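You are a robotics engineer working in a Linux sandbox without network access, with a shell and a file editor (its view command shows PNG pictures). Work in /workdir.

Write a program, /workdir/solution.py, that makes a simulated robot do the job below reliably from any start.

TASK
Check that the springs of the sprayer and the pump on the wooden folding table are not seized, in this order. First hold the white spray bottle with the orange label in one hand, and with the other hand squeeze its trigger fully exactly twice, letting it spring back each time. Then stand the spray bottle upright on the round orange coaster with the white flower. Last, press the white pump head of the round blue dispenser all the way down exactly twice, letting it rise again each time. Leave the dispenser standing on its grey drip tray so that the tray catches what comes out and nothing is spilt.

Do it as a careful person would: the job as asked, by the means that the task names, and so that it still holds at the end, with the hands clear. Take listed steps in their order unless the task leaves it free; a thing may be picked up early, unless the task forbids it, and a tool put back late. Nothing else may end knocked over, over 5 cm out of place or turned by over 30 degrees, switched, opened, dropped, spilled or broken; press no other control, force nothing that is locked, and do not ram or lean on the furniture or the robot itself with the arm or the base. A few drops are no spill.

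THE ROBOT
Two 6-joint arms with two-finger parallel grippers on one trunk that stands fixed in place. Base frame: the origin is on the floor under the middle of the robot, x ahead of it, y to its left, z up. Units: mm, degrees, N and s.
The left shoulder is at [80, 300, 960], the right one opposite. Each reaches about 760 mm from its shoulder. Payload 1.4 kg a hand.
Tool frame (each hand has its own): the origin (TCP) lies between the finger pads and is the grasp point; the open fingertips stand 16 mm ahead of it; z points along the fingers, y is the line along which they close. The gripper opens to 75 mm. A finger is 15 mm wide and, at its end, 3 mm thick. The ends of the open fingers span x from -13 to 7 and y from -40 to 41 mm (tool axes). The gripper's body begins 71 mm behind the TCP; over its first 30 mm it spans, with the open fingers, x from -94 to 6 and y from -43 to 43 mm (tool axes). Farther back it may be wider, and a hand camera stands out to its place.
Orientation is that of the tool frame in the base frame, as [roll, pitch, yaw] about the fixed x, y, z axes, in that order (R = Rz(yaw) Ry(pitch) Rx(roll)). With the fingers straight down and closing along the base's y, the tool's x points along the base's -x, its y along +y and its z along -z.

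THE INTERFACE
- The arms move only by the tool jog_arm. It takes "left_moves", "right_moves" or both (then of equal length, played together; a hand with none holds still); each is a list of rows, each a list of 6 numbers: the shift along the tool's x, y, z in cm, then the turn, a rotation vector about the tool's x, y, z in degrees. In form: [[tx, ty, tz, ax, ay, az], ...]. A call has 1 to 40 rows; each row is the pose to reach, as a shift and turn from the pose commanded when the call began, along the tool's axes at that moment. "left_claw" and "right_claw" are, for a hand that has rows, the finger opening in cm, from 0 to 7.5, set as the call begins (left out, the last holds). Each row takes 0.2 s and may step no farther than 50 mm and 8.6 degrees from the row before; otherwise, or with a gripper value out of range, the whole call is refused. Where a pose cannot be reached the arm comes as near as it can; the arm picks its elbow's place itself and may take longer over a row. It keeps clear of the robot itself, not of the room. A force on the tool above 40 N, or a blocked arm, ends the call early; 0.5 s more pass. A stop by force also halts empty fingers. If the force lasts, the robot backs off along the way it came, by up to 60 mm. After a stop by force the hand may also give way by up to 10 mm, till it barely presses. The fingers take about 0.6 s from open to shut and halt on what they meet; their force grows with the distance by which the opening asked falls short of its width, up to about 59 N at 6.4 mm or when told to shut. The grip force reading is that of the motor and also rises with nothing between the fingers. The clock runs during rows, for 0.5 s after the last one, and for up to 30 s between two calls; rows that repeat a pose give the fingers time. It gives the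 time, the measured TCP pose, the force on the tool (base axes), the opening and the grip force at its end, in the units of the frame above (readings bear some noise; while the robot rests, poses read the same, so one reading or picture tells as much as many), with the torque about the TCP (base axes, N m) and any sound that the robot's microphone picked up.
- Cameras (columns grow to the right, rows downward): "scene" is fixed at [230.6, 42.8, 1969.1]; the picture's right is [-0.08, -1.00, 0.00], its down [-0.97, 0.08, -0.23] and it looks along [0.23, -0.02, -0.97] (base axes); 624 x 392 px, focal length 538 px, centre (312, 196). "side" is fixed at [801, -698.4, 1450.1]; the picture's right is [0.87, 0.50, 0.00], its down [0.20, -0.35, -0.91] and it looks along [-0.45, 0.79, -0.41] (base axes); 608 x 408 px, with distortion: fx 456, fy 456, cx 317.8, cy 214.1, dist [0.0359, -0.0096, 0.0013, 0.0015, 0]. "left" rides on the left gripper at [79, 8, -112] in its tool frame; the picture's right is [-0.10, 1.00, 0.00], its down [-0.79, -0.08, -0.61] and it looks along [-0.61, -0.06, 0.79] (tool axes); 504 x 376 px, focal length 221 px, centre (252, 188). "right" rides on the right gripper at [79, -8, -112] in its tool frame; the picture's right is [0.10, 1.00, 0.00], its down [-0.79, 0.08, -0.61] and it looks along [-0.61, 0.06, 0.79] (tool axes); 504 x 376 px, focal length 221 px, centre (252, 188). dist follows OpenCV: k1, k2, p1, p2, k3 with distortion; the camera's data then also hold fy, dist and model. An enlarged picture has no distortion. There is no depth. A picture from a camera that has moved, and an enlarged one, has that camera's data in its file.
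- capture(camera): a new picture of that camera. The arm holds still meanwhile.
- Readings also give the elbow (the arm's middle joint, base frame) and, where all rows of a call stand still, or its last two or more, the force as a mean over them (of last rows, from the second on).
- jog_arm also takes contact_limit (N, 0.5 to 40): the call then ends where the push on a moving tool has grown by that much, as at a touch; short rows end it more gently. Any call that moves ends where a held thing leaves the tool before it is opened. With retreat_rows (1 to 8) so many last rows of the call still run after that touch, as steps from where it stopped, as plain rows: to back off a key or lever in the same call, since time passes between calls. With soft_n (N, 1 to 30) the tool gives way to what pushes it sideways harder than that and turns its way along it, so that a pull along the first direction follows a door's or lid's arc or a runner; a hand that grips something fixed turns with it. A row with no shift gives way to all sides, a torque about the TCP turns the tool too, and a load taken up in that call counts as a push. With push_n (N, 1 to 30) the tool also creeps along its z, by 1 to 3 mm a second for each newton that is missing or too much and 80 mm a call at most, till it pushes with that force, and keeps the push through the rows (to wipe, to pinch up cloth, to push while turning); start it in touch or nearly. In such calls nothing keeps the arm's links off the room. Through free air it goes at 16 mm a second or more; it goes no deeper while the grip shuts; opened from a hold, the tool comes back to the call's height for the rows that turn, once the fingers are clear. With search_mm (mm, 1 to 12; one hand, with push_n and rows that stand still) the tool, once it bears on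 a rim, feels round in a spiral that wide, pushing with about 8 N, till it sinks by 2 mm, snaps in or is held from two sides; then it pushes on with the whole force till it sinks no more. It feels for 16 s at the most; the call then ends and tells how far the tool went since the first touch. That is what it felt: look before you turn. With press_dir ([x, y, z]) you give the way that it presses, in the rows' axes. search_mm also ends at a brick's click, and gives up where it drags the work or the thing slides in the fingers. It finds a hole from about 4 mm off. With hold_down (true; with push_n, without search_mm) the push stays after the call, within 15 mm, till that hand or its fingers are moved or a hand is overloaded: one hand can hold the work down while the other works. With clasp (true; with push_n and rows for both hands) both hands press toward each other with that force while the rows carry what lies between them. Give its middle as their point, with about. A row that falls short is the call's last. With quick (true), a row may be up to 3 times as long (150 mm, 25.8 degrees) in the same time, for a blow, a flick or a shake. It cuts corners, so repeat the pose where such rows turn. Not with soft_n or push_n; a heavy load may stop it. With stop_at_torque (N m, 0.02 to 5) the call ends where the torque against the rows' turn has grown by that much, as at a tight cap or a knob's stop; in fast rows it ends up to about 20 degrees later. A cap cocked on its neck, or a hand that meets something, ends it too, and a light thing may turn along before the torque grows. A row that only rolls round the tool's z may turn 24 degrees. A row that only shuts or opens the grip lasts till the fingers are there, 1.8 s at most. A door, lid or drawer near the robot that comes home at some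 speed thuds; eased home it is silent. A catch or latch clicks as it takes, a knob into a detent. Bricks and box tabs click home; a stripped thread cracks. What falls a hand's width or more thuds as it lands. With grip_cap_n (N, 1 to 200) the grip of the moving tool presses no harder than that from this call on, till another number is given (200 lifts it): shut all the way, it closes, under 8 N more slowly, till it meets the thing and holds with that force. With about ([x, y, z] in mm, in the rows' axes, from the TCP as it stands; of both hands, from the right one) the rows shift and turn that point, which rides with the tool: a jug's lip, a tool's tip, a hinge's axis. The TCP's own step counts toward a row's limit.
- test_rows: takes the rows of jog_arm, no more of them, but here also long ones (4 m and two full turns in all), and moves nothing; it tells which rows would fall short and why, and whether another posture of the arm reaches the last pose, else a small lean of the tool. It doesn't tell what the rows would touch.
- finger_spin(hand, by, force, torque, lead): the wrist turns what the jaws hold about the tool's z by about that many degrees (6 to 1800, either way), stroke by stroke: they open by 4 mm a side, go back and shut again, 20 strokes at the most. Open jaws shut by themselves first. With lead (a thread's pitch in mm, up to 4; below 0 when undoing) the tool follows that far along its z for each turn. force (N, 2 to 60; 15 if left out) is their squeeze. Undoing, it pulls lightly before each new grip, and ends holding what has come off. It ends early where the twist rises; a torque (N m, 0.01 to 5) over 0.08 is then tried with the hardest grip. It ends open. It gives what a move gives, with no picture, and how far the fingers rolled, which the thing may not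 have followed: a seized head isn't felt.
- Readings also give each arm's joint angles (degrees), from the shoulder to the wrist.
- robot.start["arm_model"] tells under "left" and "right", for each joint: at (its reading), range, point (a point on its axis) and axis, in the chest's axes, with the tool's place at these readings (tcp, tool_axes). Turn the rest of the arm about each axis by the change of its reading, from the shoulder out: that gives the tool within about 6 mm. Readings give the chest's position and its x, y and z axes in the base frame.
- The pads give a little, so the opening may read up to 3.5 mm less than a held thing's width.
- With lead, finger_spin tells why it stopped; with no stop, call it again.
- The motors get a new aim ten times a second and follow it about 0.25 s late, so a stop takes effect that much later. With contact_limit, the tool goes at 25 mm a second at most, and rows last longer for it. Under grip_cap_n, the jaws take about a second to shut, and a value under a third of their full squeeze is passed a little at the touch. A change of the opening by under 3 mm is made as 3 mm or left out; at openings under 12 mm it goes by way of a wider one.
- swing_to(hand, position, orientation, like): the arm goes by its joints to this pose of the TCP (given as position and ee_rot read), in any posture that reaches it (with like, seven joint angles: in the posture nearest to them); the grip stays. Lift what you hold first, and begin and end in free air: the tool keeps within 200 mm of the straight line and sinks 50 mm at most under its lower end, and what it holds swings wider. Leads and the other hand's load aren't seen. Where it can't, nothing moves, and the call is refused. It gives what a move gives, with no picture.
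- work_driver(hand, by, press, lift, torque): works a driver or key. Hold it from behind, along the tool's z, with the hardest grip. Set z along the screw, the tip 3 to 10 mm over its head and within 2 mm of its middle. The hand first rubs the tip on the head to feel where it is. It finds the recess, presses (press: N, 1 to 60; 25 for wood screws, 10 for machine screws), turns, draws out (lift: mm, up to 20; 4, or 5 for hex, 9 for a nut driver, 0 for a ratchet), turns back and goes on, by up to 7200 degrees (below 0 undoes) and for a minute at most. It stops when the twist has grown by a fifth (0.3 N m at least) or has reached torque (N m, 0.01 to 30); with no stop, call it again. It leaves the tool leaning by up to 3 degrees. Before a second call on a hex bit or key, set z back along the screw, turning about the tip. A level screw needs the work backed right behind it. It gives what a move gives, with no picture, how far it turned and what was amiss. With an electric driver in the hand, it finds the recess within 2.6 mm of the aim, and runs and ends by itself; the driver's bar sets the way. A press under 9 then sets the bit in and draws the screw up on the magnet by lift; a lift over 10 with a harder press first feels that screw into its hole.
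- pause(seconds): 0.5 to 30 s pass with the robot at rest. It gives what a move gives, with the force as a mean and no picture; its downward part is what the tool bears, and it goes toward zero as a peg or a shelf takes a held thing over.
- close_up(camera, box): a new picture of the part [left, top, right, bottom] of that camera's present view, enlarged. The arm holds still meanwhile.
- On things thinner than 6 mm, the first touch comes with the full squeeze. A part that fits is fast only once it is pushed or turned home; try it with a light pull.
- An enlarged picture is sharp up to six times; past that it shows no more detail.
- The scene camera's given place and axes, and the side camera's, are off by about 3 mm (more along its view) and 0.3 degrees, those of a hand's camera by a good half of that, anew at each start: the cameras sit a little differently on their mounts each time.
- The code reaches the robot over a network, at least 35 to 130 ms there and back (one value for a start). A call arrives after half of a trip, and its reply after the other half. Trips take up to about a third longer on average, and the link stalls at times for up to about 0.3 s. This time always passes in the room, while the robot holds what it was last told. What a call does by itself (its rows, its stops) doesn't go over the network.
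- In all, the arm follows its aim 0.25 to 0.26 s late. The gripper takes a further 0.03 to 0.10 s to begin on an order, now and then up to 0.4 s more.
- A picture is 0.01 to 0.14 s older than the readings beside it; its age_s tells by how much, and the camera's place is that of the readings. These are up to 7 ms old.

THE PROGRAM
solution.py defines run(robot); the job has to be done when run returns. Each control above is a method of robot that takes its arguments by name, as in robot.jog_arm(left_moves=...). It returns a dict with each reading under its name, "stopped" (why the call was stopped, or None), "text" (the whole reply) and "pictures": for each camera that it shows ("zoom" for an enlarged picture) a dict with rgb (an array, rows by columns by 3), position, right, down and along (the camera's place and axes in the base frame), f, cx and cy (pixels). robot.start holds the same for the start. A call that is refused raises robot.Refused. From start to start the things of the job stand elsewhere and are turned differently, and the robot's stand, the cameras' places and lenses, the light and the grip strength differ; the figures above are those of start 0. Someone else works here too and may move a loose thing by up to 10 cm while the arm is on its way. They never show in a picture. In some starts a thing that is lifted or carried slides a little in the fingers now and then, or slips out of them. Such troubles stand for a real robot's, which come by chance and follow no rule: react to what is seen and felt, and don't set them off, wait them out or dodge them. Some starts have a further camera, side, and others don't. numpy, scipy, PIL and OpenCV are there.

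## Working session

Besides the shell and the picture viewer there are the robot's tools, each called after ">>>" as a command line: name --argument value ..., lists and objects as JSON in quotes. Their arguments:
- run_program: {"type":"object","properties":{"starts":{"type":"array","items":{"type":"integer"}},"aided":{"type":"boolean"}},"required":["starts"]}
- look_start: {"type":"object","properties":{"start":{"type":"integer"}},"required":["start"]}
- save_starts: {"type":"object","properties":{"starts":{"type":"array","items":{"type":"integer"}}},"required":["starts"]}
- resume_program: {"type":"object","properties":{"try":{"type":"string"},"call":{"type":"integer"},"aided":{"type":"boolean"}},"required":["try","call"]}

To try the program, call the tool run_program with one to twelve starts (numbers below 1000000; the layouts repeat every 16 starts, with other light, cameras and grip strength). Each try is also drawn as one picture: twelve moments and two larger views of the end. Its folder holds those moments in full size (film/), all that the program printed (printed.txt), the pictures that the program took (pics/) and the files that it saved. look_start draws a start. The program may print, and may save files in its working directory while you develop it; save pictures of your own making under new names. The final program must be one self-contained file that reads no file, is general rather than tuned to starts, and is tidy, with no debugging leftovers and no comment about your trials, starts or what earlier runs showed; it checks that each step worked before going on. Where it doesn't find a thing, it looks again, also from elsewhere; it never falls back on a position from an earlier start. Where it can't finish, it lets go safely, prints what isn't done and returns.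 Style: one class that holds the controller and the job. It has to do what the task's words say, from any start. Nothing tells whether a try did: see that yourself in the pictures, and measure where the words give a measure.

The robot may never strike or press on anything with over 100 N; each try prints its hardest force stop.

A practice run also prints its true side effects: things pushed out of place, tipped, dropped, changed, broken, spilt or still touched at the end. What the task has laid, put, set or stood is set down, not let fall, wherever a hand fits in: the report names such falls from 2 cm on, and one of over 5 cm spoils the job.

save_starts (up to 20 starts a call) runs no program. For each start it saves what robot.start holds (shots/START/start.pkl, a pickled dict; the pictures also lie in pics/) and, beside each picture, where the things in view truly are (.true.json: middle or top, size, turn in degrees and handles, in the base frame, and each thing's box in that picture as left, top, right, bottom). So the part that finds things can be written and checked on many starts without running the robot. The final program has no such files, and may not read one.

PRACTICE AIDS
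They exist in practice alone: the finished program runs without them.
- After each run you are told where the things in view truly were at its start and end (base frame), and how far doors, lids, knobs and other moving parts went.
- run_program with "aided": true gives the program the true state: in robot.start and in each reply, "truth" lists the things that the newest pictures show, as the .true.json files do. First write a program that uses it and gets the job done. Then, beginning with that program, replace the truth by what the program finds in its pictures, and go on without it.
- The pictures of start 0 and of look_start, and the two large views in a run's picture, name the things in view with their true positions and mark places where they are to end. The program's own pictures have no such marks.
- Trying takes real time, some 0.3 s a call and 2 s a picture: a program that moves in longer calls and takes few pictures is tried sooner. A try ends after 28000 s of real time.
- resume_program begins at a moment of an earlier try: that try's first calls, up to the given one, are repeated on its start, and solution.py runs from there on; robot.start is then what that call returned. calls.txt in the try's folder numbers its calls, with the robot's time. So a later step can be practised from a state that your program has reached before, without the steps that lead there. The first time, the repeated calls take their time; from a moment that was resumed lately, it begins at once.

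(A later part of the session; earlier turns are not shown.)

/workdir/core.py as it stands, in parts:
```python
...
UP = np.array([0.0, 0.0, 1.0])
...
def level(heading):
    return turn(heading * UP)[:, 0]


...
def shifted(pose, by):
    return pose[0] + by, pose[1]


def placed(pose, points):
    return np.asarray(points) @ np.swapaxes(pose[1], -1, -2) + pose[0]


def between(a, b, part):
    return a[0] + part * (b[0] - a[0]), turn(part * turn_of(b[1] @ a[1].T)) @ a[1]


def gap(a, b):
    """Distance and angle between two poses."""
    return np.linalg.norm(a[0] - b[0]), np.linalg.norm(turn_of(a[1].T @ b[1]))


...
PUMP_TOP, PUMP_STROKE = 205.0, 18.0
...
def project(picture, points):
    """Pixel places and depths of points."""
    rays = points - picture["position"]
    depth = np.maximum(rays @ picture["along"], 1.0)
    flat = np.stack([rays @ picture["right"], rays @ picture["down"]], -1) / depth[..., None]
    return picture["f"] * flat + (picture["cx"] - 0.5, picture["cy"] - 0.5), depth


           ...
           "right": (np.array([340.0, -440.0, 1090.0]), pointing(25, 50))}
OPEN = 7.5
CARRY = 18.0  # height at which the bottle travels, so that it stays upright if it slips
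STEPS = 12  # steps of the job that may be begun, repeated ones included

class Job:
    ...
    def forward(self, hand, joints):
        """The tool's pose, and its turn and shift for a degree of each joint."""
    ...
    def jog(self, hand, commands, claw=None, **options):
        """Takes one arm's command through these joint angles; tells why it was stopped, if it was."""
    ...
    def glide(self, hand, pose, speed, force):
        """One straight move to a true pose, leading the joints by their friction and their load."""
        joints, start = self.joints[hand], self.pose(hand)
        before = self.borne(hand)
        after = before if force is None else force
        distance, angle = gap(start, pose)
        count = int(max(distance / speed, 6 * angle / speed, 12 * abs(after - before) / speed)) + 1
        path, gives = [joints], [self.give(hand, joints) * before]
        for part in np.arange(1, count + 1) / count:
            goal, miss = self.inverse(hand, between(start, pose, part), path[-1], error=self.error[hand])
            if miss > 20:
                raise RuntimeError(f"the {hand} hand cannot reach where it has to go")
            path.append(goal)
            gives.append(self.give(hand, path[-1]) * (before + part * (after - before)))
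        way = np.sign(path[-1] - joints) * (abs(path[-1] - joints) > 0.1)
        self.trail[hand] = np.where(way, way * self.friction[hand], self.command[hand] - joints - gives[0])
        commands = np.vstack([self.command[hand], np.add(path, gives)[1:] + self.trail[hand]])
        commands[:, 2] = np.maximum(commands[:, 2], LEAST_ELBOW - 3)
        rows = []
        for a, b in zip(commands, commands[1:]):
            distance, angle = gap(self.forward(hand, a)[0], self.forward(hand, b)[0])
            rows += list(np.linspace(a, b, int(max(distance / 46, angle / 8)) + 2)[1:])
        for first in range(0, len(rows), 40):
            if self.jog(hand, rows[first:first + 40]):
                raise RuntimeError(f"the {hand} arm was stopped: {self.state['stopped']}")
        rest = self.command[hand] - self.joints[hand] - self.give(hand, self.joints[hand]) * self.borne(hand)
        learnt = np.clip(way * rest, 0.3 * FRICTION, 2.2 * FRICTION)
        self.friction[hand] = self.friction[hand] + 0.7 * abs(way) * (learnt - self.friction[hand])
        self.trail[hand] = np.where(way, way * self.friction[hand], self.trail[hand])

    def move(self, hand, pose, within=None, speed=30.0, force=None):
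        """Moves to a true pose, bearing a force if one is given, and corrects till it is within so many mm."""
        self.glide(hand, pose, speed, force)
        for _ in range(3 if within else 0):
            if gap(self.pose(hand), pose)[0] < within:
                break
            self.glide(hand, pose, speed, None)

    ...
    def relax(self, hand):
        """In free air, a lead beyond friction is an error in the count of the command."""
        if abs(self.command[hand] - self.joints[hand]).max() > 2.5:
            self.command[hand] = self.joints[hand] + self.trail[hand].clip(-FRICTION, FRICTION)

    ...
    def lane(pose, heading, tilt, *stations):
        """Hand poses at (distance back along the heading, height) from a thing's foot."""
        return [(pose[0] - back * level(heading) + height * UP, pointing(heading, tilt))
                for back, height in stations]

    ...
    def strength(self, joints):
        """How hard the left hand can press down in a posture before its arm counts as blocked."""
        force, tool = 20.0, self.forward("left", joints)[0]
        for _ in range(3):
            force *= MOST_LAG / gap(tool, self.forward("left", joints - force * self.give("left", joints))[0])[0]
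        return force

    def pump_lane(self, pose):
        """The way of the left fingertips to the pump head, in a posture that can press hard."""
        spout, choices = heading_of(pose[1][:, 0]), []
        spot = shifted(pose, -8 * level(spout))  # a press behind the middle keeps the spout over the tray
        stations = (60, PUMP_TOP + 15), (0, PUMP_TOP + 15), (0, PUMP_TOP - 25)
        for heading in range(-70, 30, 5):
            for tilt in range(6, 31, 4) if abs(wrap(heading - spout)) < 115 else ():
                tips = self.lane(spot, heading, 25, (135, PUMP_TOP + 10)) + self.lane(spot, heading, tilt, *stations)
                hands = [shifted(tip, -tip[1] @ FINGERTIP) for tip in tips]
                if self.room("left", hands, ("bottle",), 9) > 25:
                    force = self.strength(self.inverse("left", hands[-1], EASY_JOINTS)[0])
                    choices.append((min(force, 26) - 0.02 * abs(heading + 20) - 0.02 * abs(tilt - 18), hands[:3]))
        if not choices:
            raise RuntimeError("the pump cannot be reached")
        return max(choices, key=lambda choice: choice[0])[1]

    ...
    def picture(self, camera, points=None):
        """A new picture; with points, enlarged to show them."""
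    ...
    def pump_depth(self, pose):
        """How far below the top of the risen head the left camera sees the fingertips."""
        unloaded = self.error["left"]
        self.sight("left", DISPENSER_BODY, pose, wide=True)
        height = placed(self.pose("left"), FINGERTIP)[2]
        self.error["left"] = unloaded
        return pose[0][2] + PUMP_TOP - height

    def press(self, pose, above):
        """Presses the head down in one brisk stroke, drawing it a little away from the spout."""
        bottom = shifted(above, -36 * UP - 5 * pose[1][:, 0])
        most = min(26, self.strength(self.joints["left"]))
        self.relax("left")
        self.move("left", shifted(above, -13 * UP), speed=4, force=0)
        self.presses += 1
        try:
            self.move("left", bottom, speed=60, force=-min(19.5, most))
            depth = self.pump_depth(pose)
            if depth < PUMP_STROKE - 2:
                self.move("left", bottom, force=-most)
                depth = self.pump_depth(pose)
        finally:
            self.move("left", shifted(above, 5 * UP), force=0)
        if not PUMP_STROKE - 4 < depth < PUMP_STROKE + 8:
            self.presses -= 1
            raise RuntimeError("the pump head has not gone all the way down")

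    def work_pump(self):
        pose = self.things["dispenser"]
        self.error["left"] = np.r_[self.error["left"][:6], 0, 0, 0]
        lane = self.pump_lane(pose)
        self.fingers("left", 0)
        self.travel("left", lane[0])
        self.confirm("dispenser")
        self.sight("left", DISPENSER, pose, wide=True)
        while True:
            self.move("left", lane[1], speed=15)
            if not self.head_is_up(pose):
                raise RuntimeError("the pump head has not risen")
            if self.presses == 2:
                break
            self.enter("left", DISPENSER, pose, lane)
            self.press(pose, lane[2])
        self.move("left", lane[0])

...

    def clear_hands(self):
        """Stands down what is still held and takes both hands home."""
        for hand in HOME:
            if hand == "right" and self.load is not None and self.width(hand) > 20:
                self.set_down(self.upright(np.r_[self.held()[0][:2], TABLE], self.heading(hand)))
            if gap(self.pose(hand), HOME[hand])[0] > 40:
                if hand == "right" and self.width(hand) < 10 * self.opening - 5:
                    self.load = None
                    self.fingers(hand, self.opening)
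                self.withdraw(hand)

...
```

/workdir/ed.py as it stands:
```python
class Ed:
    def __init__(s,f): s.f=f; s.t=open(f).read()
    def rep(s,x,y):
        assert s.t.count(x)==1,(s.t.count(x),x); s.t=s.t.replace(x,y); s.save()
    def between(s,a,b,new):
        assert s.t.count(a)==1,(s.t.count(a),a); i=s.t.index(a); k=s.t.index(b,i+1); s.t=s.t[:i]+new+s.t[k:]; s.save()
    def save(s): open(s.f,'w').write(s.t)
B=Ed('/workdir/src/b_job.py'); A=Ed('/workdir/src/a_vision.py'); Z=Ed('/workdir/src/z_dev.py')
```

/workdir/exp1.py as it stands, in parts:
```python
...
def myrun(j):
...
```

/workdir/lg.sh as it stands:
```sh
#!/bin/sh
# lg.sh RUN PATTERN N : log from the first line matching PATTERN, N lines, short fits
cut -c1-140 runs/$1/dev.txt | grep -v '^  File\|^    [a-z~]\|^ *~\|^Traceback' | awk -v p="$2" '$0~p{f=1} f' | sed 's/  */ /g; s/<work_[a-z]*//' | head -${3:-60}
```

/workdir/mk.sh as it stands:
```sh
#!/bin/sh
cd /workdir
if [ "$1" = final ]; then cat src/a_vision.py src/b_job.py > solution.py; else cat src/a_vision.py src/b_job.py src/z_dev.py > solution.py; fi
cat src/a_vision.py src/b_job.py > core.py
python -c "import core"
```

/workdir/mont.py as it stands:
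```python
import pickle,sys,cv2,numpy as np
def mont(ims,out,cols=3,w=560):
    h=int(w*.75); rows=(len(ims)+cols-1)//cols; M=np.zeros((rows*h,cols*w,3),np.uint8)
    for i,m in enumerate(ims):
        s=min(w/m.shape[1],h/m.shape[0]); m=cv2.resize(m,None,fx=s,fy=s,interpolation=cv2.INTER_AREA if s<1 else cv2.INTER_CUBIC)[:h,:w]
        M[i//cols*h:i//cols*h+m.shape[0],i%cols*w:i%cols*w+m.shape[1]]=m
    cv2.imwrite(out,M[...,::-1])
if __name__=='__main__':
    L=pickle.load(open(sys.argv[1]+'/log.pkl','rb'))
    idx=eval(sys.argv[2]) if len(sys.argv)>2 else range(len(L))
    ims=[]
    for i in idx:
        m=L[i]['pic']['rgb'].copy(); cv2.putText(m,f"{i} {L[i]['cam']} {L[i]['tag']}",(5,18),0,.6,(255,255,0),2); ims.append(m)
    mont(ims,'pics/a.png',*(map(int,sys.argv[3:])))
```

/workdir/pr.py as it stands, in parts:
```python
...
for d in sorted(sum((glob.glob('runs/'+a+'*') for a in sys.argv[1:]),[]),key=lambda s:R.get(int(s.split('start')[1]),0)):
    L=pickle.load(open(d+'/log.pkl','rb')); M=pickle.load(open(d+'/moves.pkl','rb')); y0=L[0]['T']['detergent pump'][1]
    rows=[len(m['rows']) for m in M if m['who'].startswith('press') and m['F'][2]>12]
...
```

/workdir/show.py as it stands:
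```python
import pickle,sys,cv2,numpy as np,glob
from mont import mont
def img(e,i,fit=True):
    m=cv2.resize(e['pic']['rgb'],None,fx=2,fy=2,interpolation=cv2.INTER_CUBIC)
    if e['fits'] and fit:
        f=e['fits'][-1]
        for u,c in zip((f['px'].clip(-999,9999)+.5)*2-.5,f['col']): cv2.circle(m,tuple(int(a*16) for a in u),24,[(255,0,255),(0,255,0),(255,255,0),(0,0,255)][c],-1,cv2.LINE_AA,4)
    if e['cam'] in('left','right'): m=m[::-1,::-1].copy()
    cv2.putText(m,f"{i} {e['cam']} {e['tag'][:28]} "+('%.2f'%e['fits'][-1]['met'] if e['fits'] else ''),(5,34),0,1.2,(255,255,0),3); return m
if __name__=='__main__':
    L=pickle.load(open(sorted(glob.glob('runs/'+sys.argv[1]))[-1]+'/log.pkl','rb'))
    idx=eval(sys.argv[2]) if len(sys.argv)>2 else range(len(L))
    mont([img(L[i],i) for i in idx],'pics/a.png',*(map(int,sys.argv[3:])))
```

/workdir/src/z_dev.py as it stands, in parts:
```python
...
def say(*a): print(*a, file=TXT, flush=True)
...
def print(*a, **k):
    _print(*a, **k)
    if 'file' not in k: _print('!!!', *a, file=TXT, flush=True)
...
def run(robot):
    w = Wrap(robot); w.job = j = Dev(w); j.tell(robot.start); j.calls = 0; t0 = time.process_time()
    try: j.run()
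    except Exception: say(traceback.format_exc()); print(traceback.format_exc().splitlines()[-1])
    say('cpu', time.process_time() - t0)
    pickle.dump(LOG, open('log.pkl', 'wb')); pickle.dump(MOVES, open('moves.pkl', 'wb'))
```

```bash
cd /workdir && for s in 0 7 9 12; do echo == $s; grep -E "PUSH|NOW|DEPTH|TRUE (deterg|odds)" runs/022_start$s/dev.txt | cut -c1-170; done; cat pud.py pud2.py; python pud.py 022_start0 022_start9 022_start12
```

```text
== 0
        TRUE odds and ends  [570.0, 187.0, 895.0, 90.0, 0]
        TRUE detergent disp [570.0, 212.0, 980.0, 0.0, 0]
   PUSH 1.0 [-0.2, -2.3, 2.1] [570.0, 212.0, 980.0, 0.0, 0] [570.0, 187.0, 895.0, 90.0, 0]
   PUSH 2.0 [0.1, -1.7, 1.9] [570.0, 212.0, 980.0, 0.0, 0] [570.0, 187.0, 895.0, 90.0, 0]
   PUSH 3.0 [-0.0, -1.1, 1.7] [570.0, 212.0, 980.0, 0.0, 0] [570.0, 187.0, 895.0, 90.0, 0]
   PUSH 4.0 [0.1, -0.5, 1.9] [570.0, 212.0, 980.0, 0.0, 0] [570.0, 187.0, 895.0, 90.0, 0]
        TRUE detergent disp [570.0, 217.0, 980.0, 0.0, 0]
   PUSH 5.0 [0.1, 4.6, 1.6] [570.0, 217.0, 980.0, 0.0, 0] [570.0, 188.0, 895.0, 90.0, 0]
        TRUE detergent disp [570.0, 227.0, 980.0, 0.0, 0]
   PUSH 6.0 [-0.1, 13.7, 1.8] [570.0, 227.0, 980.0, 0.0, 0] [570.0, 188.0, 895.0, 90.0, 0]
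   NOW [-0.0, 14.5, 0.0]
        TRUE detergent pump 18.0
      DEPTH 17.0 true 18.0 b-18.6 most 26.5
        TRUE detergent pump -0.0
        TRUE detergent pump 18.0
      DEPTH 16.9 true 18.0 b-18.1 most 25.9
        TRUE detergent pump -0.0
== 7
        TRUE odds and ends  [537.0, 175.0, 895.0, 90.0, 0]
        TRUE detergent disp [537.0, 200.0, 980.0, 0.0, 0]
   PUSH 1.0 [-2.9, -1.5, -6.5] [537.0, 200.0, 980.0, 0.0, 0] [537.0, 175.0, 895.0, 90.0, 0]
   PUSH 2.0 [-2.9, -1.0, -6.5] [537.0, 200.0, 980.0, 0.0, 0] [537.0, 175.0, 895.0, 90.0, 0]
   PUSH 3.0 [-2.6, -0.6, -6.4] [537.0, 200.0, 980.0, 0.0, 0] [537.0, 175.0, 895.0, 90.0, 0]
        TRUE detergent disp [538.0, 203.0, 980.0, -1.0, 0]
   PUSH 4.0 [-3.5, 2.5, -6.3] [538.0, 203.0, 980.0, -1.0, 0] [537.0, 175.0, 895.0, 90.0, 0]
   PUSH 5.0 [-3.5, 4.7, -6.4] [538.0, 204.0, 980.0, -2.0, 0] [537.0, 175.0, 895.0, 90.0, 0]
        TRUE odds and ends  [538.0, 184.0, 895.0, 91.0, 0]
        TRUE detergent disp [538.0, 213.0, 979.0, -1.0, 1]
   PUSH 6.0 [-1.8, 12.6, -6.4] [538.0, 213.0, 979.0, -1.0, 1] [538.0, 184.0, 895.0, 91.0, 0]
        TRUE odds and ends  [535.0, 188.0, 895.0, 91.0, 0]
        TRUE detergent disp [526.0, 209.0, 967.0, -6.0, 15]
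        TRUE detergent disp [528.0, 213.0, 966.0, -6.0, 14]
    j.travel(h, HOME[h]); j.find('dispenser'); say('   NOW', r1(j.things['dispenser'][0] - pose[0]))
== 9
        TRUE odds and ends  [570.0, 207.0, 895.0, 90.0, 0]
        TRUE detergent disp [570.0, 232.0, 980.0, 0.0, 0]
   PUSH 1.0 [-0.6, 0.9, 0.1] [570.0, 232.0, 980.0, 0.0, 0] [570.0, 207.0, 895.0, 90.0, 0]
   PUSH 2.0 [-0.7, 1.3, -0.1] [570.0, 232.0, 980.0, 0.0, 0] [570.0, 207.0, 895.0, 90.0, 0]
   PUSH 3.0 [-0.6, 1.8, 0.1] [570.0, 232.0, 980.0, 0.0, 0] [570.0, 207.0, 895.0, 90.0, 0]
   PUSH 4.0 [-0.5, 2.4, -0.0] [570.0, 232.0, 980.0, 0.0, 0] [570.0, 207.0, 895.0, 90.0, 0]
        TRUE detergent disp [570.0, 240.0, 980.0, -1.0, 0]
   PUSH 5.0 [-1.3, 10.1, -0.1] [570.0, 240.0, 980.0, -1.0, 0] [570.0, 207.0, 895.0, 90.0, 0]
        TRUE detergent disp [570.0, 246.0, 980.0, -1.0, 0]
   PUSH 6.0 [-1.7, 16.2, -0.1] [570.0, 246.0, 980.0, -1.0, 0] [570.0, 208.0, 895.0, 90.0, 0]
   NOW [-0.0, 13.6, 0.0]
        TRUE detergent pump 18.0
      DEPTH 17.4 true 18.0 b-17.8 most 27.7
        TRUE detergent pump -0.0
        TRUE detergent pump 18.0
      DEPTH 17.6 true 18.0 b-18.2 most 27.1
        TRUE detergent pump -0.0
== 12
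        TRUE detergent disp [588.0, 150.0, 980.0, 0.0, 0]
        TRUE odds and ends  [588.0, 125.0, 895.0, 90.0, 0]
   PUSH 1.0 [-1.3, -1.5, -5.7] [588.0, 150.0, 980.0, 0.0, 0] [588.0, 125.0, 895.0, 90.0, 0]
   PUSH 2.0 [-1.1, -1.0, -5.7] [588.0, 150.0, 980.0, 0.0, 0] [588.0, 125.0, 895.0, 90.0, 0]
   PUSH 3.0 [-1.2, -0.3, -5.8] [588.0, 150.0, 980.0, 0.0, 0] [588.0, 125.0, 895.0, 90.0, 0]
   PUSH 4.0 [-1.2, 0.3, -5.7] [588.0, 151.0, 980.0, 0.0, 0] [588.0, 125.0, 895.0, 90.0, 0]
        TRUE detergent disp [588.0, 160.0, 980.0, 1.0, 0]
   PUSH 5.0 [0.3, 9.1, -5.7] [588.0, 160.0, 980.0, 1.0, 0] [588.0, 126.0, 895.0, 90.0, 0]
        TRUE detergent disp [588.0, 165.0, 980.0, 0.0, 0]
   PUSH 6.0 [-1.5, 15.3, -6.2] [588.0, 165.0, 980.0, 0.0, 0] [588.0, 126.0, 895.0, 90.0, 0]
   NOW [-0.0, 15.2, 0.0]
        TRUE detergent pump 18.0
      DEPTH 15.8 true 18.0 b-18.5 most 26.7
      DEPTH 15.6 true 18.0 b-24.6 most 26.5
        TRUE detergent pump -0.0
        TRUE detergent pump 18.0
      DEPTH 15.8 true 18.0 b-18.6 most 26.6
      DEPTH 15.9 true 18.0 b-24.9 most 26.5
        TRUE detergent pump -0.0
import pickle,glob,sys,numpy as np,cv2
from core import *
from mont import mont
ims=[]
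for d in sorted(sum((glob.glob('runs/'+a+'*') for a in sys.argv[1:]),[]),key=lambda s:int(s.split('start')[1])):
    L=pickle.load(open(d+'/log.pkl','rb')); e=[e for e in L if e['cam'] in('scene','side')][-1]; p=e['pic']; D=e['things']['dispenser']
    U,V=np.meshgrid(np.arange(60,170,.4),np.arange(50,-50,-.4))
    px=project(p,placed(D,np.stack([U,V,0*U],-1)))[0].astype('f4')
    m=cv2.remap(p['rgb'],px,None,cv2.INTER_CUBIC); cv2.putText(m,d[5:].replace('_start',' '),(5,20),0,.7,(255,255,0),2); ims.append(m)
mont(ims,'pics/a.png',6,250)
import pickle,glob,sys,numpy as np,cv2
from core import *
from mont import mont
ims=[]; N=int(sys.argv[1])
for d in sum((sorted(glob.glob('runs/'+a+'*')) for a in sys.argv[2:]),[]):
    L=pickle.load(open(d+'/log.pkl','rb')); E=[e for e in L if e['cam'] in('scene','side') and e['tag'].startswith('myrun')][-N:]; row=[]; A=[]
    for e in E:
        p=e['pic']; D=e['things']['dispenser']
        U,V=np.meshgrid(np.arange(90,170,.4),np.arange(45,-45,-.4))
        px=project(p,placed(D,np.stack([U,V,0*U],-1)))[0].astype('f4')
        m=cv2.remap(p['rgb'],px,None,cv2.INTER_CUBIC); f=m.astype(float)+5; k=np.log(f[...,0]/f[...,2]); wood=np.median(k[:,-20:])
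        A.append(round(((k<wood*.4)&(U>117)&(f[...,1]>np.median(f[:,-20:,1]))).sum()*.16))
        cv2.putText(m,d[5:].replace('_start',' '),(5,20),0,.7,(255,255,0),2); row.append(m)
    print(d[5:],A,open(d+'/printed.txt').read()[:100].split()); ims+=row+[row[0]*0]*(N-len(row))
mont(ims,'pics/a.png',N,200)
```

View /workdir/runs/022_start7/film.png

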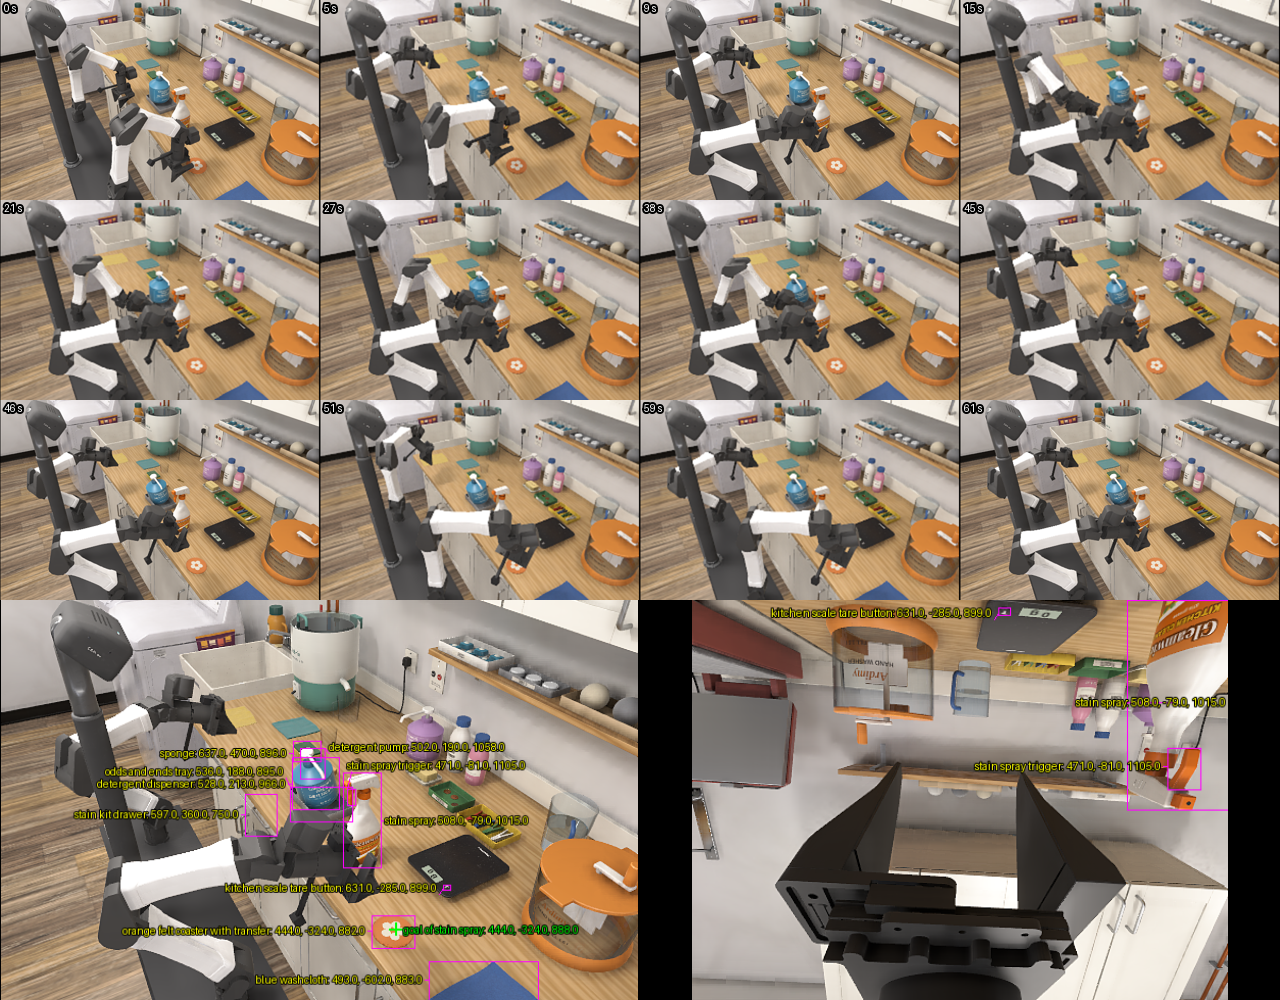

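View /workdir/pics/a.png

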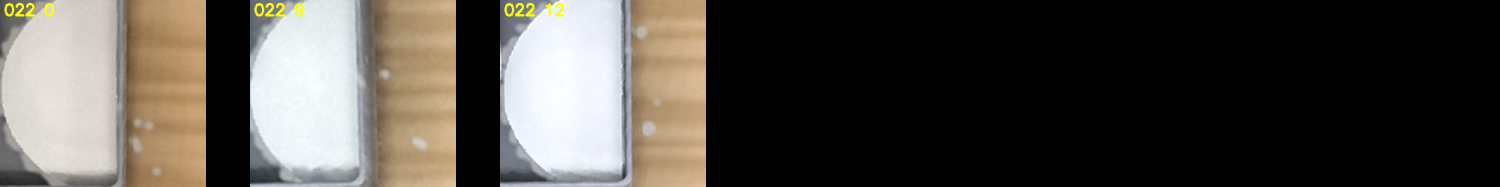

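```bash
cd /workdir && ./lg.sh 022_start7 'creep<myrun' 60; python show.py 022_start7 '[i for i,e in enumerate(L) if e["cam"]=="left"][:6]' 3 500; cp pics/a.png pics/b.png; python pud.py 022_start0 022_start9 022_start12
```

```text
 14 20.0 L creep<myrun [463.8, 113.1, 949.7] h-0 t24.8 b-0.5 F [-4, 2, 1] w 0.0 39.8 
 15 21.2 L creep<myrun [472.3, 115.3, 943.7] h-0 t25.3 b-0.4 F [-3, 3, 1] w 0.0 39.9 
 16 22.4 L creep<myrun [482.0, 114.8, 941.7] h-0 t25.1 b-0.2 F [-4, 2, 0] w 0.0 39.7 
 17 23.5 L creep<myrun [492.7, 115.3, 938.8] h-0 t25.1 b0.0 F [-3, 2, 2] w 0.0 39.7 
 18 24.7 L creep<myrun [502.5, 115.4, 935.3] h0 t24.6 b-0.4 F [-4, 2, 1] w 0.0 40.1 
 19 26.0 L creep<myrun [512.2, 115.8, 930.9] h-0 t25.0 b-0.6 F [-3, 2, 1] w 0.0 39.9 
 20 27.1 L creep<myrun [523.2, 115.6, 928.8] h-0 t24.9 b-0.7 F [-4, 2, 0] w 0.0 39.4 
 22 28.2 L creep<myrun [520.5, 122.0, 922.1] h-0 t25.4 b-0.8 F [4, -3, -1] w 0.0 40.2 
 23 29.2 L creep<myrun [520.4, 125.3, 922.2] h-0 t26.0 b-0.1 F [2, -4, -1] w 0.0 40.0 
 25 30.1 L myrun [519.8, 126.4, 921.6] h-0 t26.0 b-0.2 F [0, -2, 0] w 0.0 40.0 
 PUSH 1.0 [-2.9, -1.5, -6.5] [537.0, 200.0, 980.0, 0.0, 0] [537.0, 175.0, 895.0, 90.0, 0]
 27 30.9 L myrun [519.9, 126.9, 921.6] h-0 t26.1 b-0.1 F [1, -4, -1] w 0.0 39.8 
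 PUSH 2.0 [-2.9, -1.0, -6.5] [537.0, 200.0, 980.0, 0.0, 0] [537.0, 175.0, 895.0, 90.0, 0]
 29 31.8 L myrun [520.1, 127.3, 921.7] h-0 t26.1 b-0.1 F [1, -6, -1] w 0.0 39.6 
 PUSH 3.0 [-2.6, -0.6, -6.4] [537.0, 200.0, 980.0, 0.0, 0] [537.0, 175.0, 895.0, 90.0, 0]
 31 32.6 L myrun [519.3, 130.2, 921.7] h0 t26.3 b0.1 F [2, -4, -1] w 0.0 39.6 
 TRUE detergent disp [538.0, 203.0, 980.0, -1.0, 0]
 PUSH 4.0 [-3.5, 2.5, -6.3] [538.0, 203.0, 980.0, -1.0, 0] [537.0, 175.0, 895.0, 90.0, 0]
 33 33.5 L myrun [519.4, 132.2, 921.7] h1 t26.4 b0.3 F [-2, -4, -1] w 0.0 40.0 
 PUSH 5.0 [-3.5, 4.7, -6.4] [538.0, 204.0, 980.0, -2.0, 0] [537.0, 175.0, 895.0, 90.0, 0]
 35 34.3 L myrun [521.1, 139.9, 921.6] h2 t26.3 b0.1 F [5, -7, -1] w 0.0 39.6 
 TRUE odds and ends [538.0, 184.0, 895.0, 91.0, 0]
 TRUE detergent disp [538.0, 213.0, 979.0, -1.0, 1]
 PUSH 6.0 [-1.8, 12.6, -6.4] [538.0, 213.0, 979.0, -1.0, 1] [538.0, 184.0, 895.0, 91.0, 0]
 38 36.0 L myrun [520.5, 130.8, 921.4] h-0 t26.5 b0.2 F [2, -1, 1] w 0.0 40.2 
 TRUE odds and ends [535.0, 188.0, 895.0, 91.0, 0]
 TRUE detergent disp [526.0, 209.0, 967.0, -6.0, 15]
 39 37.0 L creep<myrun [520.6, 121.1, 924.1] h-0 t26.1 b0.4 F [-1, 1, 0] w 0.0 40.0 
 TRUE detergent disp [528.0, 213.0, 966.0, -6.0, 14]
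 40 38.1 L creep<myrun [523.2, 115.5, 933.6] h-0 t25.0 b0.4 F [0, 1, -2] w 0.0 39.9 
 41 40.3 L myrun [454.6, 112.1, 954.9] h-1 t24.2 b-0.4 F [4, -2, -1] w 0.0 39.6 
 42 41.7 L myrun [363.5, 105.3, 985.9] h-0 t25.2 b0.1 F [0, 1, -1] w 0.0 39.7 
 43 45.1 L travel<myrun [337.7, 339.8, 1123.2] h0 t19.3 b-0.0 F [-1, -1, -4] w 0.0 40.1 
 fit#15 measure met 0.31 d [-13.4, -4.5, 0.0] [0.0, 0.0, -4.8] |x| 1.9
 fit#16 measure met 0.16 d [-2.4, -2.9, 0.0] [0.0, 0.0, 22.7] |x| 2.9
 fit#18 measure met 0.29 d [6.3, 2.4, 0.0] [0.0, 0.0, 21.0] |x| 2.8
 fit#19 measure met 0.30 d [-26.8, -7.4, 0.0] [0.0, 0.0, -6.0] |x| 3.6
 fit#21 measure met 0.19 d [2.6, 3.0, 0.0] [0.0, 0.0, 2.6] |x| 0.6
 fit#22 measure met 0.23 d [2.2, 16.5, 0.0] [0.0, 0.0, 15.5] |x| 2.8
 52 49.6 L travel<find [340.0, 437.1, 1091.0] h-26 t49.1 b-1.3 F [-2, -6, -5] w 0.0 39.4 
 53 51.5 R travel<find [340.0, -438.4, 1089.2] h26 t49.5 b-0.7 F [-2, 5, -6] w 75.0 0.0 
 fit#23 measure met 0.30 d [-13.4, -4.5, 0.0] [0.0, 0.0, -4.8] |x| 1.9
 fit#24 measure met 0.18 d [-2.8, -3.3, 0.0] [0.0, 0.0, 3.1] |x| 0.7
 fit#26 measure met 0.28 d [-19.8, -7.2, 0.0] [0.0, 0.0, 9.0] |x| 2.9
 fit#27 measure met 0.29 d [7.1, 2.6, 0.0] [0.0, 0.0, 18.7] |x| 2.5
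 fit#29 measure met 0.22 d [3.0, 3.2, 0.0] [0.0, 0.0, 1.8] |x| 0.6
 fit#30 measure met 0.23 d [3.3, 10.2, 0.0] [0.0, 0.0, 16.7] |x| 2.5
 fit#31 measure met 0.33 d [-16.0, 2.5, 0.0] [0.0, 0.0, -8.8] |x| 2.3
 fit#32 measure met 0.39 d [-15.0, -13.8, 0.0] [0.0, 0.0, 17.5] |x| 3.4
 fit#34 measure met 0.39 d [3.2, 2.6, 0.0] [0.0, 0.0, -8.6] |x| 1.2
 fit#35 measure met 0.38 d [-1.3, 0.9, 0.0] [0.0, 0.0, -4.0] |x| 0.5
 fit#37 measure met 0.42 d [-4.6, -11.3, 0.0] [0.0, 0.0, -10.0] |x| 2.0
 fit#38 measure met 0.41 d [-4.7, -14.7, 0.0] [0.0, 0.0, 4.4] |x| 2.0
 70 58.9 L travel<find [338.7, 339.7, 1118.3] h-0 t20.4 b0.4 F [1, 2, 3] w 0.0 40.0 
 71 60.7 R travel<find [339.5, -339.7, 1117.9] h0 t20.4 b0.2 F [-1, -2, 2] w 75.0 0.1 
RuntimeError: the dispenser is not to be seen

!!! RuntimeError: the dispenser is not to be seen
cpu 10.644688325
```

View /workdir/pics/b.png

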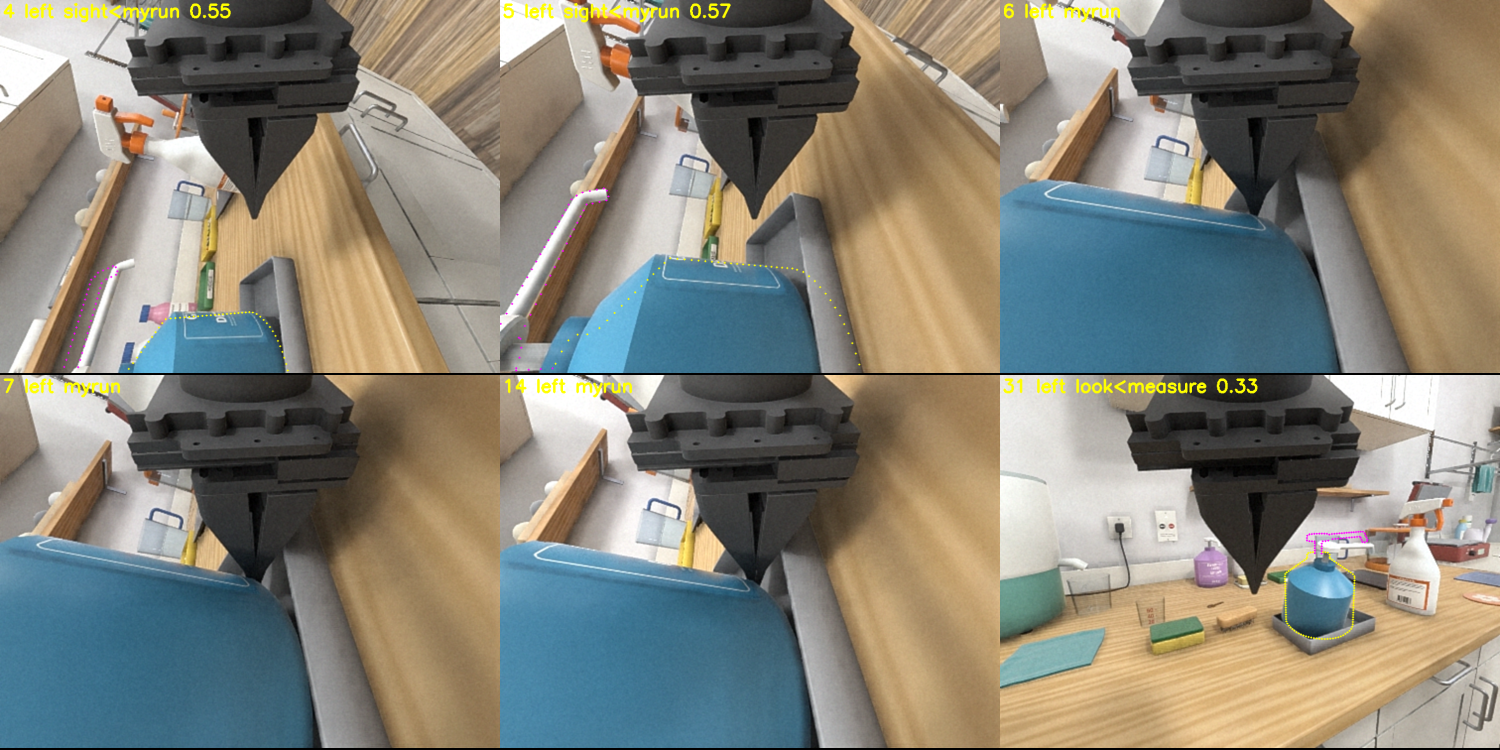

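```bash
cd /workdir && python - <<'E'
from ed import *
B.rep('''        rows = []
        for a, b in zip(commands, commands[1:]):
            distance, angle = gap(self.forward(hand, a)[0], self.forward(hand, b)[0])
            rows += list(np.linspace(a, b, int(max(distance / 46, angle / 8)) + 2)[1:])
        for first in range(0, len(rows), 40):
            if self.jog(hand, rows[first:first + 40]):
''','''        rows, quick = [], speed >= BRISK
        for a, b in zip(commands, commands[1:]):
            distance, angle = gap(self.forward(hand, a)[0], self.forward(hand, b)[0])
            rows += list(np.linspace(a, b, int(max(distance / 46, angle / 8) / (3 if quick else 1)) + 2)[1:])
        for first in range(0, len(rows), 40):
            if self.jog(hand, rows[first:first + 40], quick=quick):
''')
B.rep('''OPEN = 7.5
''','''OPEN = 7.5
BRISK = 60.0  # mm a row: the speed of a stroke on the pump
''')
B.rep('''        spot = shifted(pose, -8 * level(spout))  # a press behind the middle keeps the spout over the tray
''','')
B.rep('''tips = self.lane(spot, heading, 25, (135, PUMP_TOP + 10)) + self.lane(spot, heading, tilt, *stations)''','''tips = self.lane(pose, heading, 25, (135, PUMP_TOP + 10)) + self.lane(pose, heading, tilt, *stations)''')
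B.between('    def press(self, pose, above):','    def work_pump','''    def press(self, pose, above):
        """Presses the head down in one brisk stroke, for a slow one dribbles over the tray's rim."""
        bottom = shifted(above, -36 * UP)
        most = min(26, self.strength(self.joints["left"]))
        self.relax("left")
        self.move("left", shifted(above, -13 * UP), speed=4, force=0)
        self.presses += 1
        try:
            self.move("left", bottom, speed=self.stroke, force=-min(19.5, most))
            depth = self.pump_depth(pose)
            if depth < PUMP_STROKE - 2:
                self.move("left", bottom, force=-most)
                depth = self.pump_depth(pose)
        finally:
            self.move("left", shifted(above, 5 * UP), force=0)
        if not PUMP_STROKE - 6 < depth < PUMP_STROKE + 10:
            self.presses -= 1
            raise RuntimeError("the pump head has not gone all the way down")

''')
Z.rep('''    def clear_hands(self):''','''    @property
    def stroke(self):
        v = (60, 80, 120)[int(self.robot.start['pictures']['scene']['rgb'].astype(int).sum()) % 3]; say('      STROKE', v); return v
    def clear_hands(self):''')
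Z.rep('''    say('cpu',''','''    def myrun(): j.picture('scene', placed(j.things['dispenser'], [(60, -70, 0), (170, 70, 0)]))
    if 'dispenser' in j.things: myrun()
    say('cpu',''')
E
./mk.sh; cat > pud3.py <<'E'
import pickle,glob,sys,re,numpy as np,cv2
from core import *
from mont import mont
ims=[]
for d in sorted(sum((glob.glob('runs/'+a+'*') for a in sys.argv[1:]),[]),key=lambda s:int(s.split('start')[1])):
    L=pickle.load(open(d+'/log.pkl','rb')); e=L[-1]; p=e['pic']; D=e['things']['dispenser']; M=pickle.load(open(d+'/moves.pkl','rb'))
    U,V=np.meshgrid(np.arange(90,170,.4),np.arange(45,-45,-.4))
    px=project(p,placed(D,np.stack([U,V,0*U],-1)))[0].astype('f4')
    m=cv2.remap(p['rgb'],px,None,cv2.INTER_CUBIC); f=m.astype(float)+5; k=np.log(f[...,0]/f[...,2]); wood=np.median(k[:,-20:])
    A=round(((k<wood*.4)&(U>117)&(f[...,1]>np.median(f[:,-20:,1]))).sum()*.16)
    t=open(d+'/dev.txt').read()
    print(d[5:],'area',A,'rows',[len(x['rows']) for x in M if x['who'].startswith('press')],re.findall(r'STROKE (\d+)',t)[:1],re.findall(r'TRUE detergent disp (.*)',t)[1:][-1:])
    cv2.putText(m,d[5:].replace('_start',' '),(5,20),0,.7,(255,255,0),2); ims.append(m)
mont(ims,'pics/a.png',6,200)
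E
```

```text
(no output)
```

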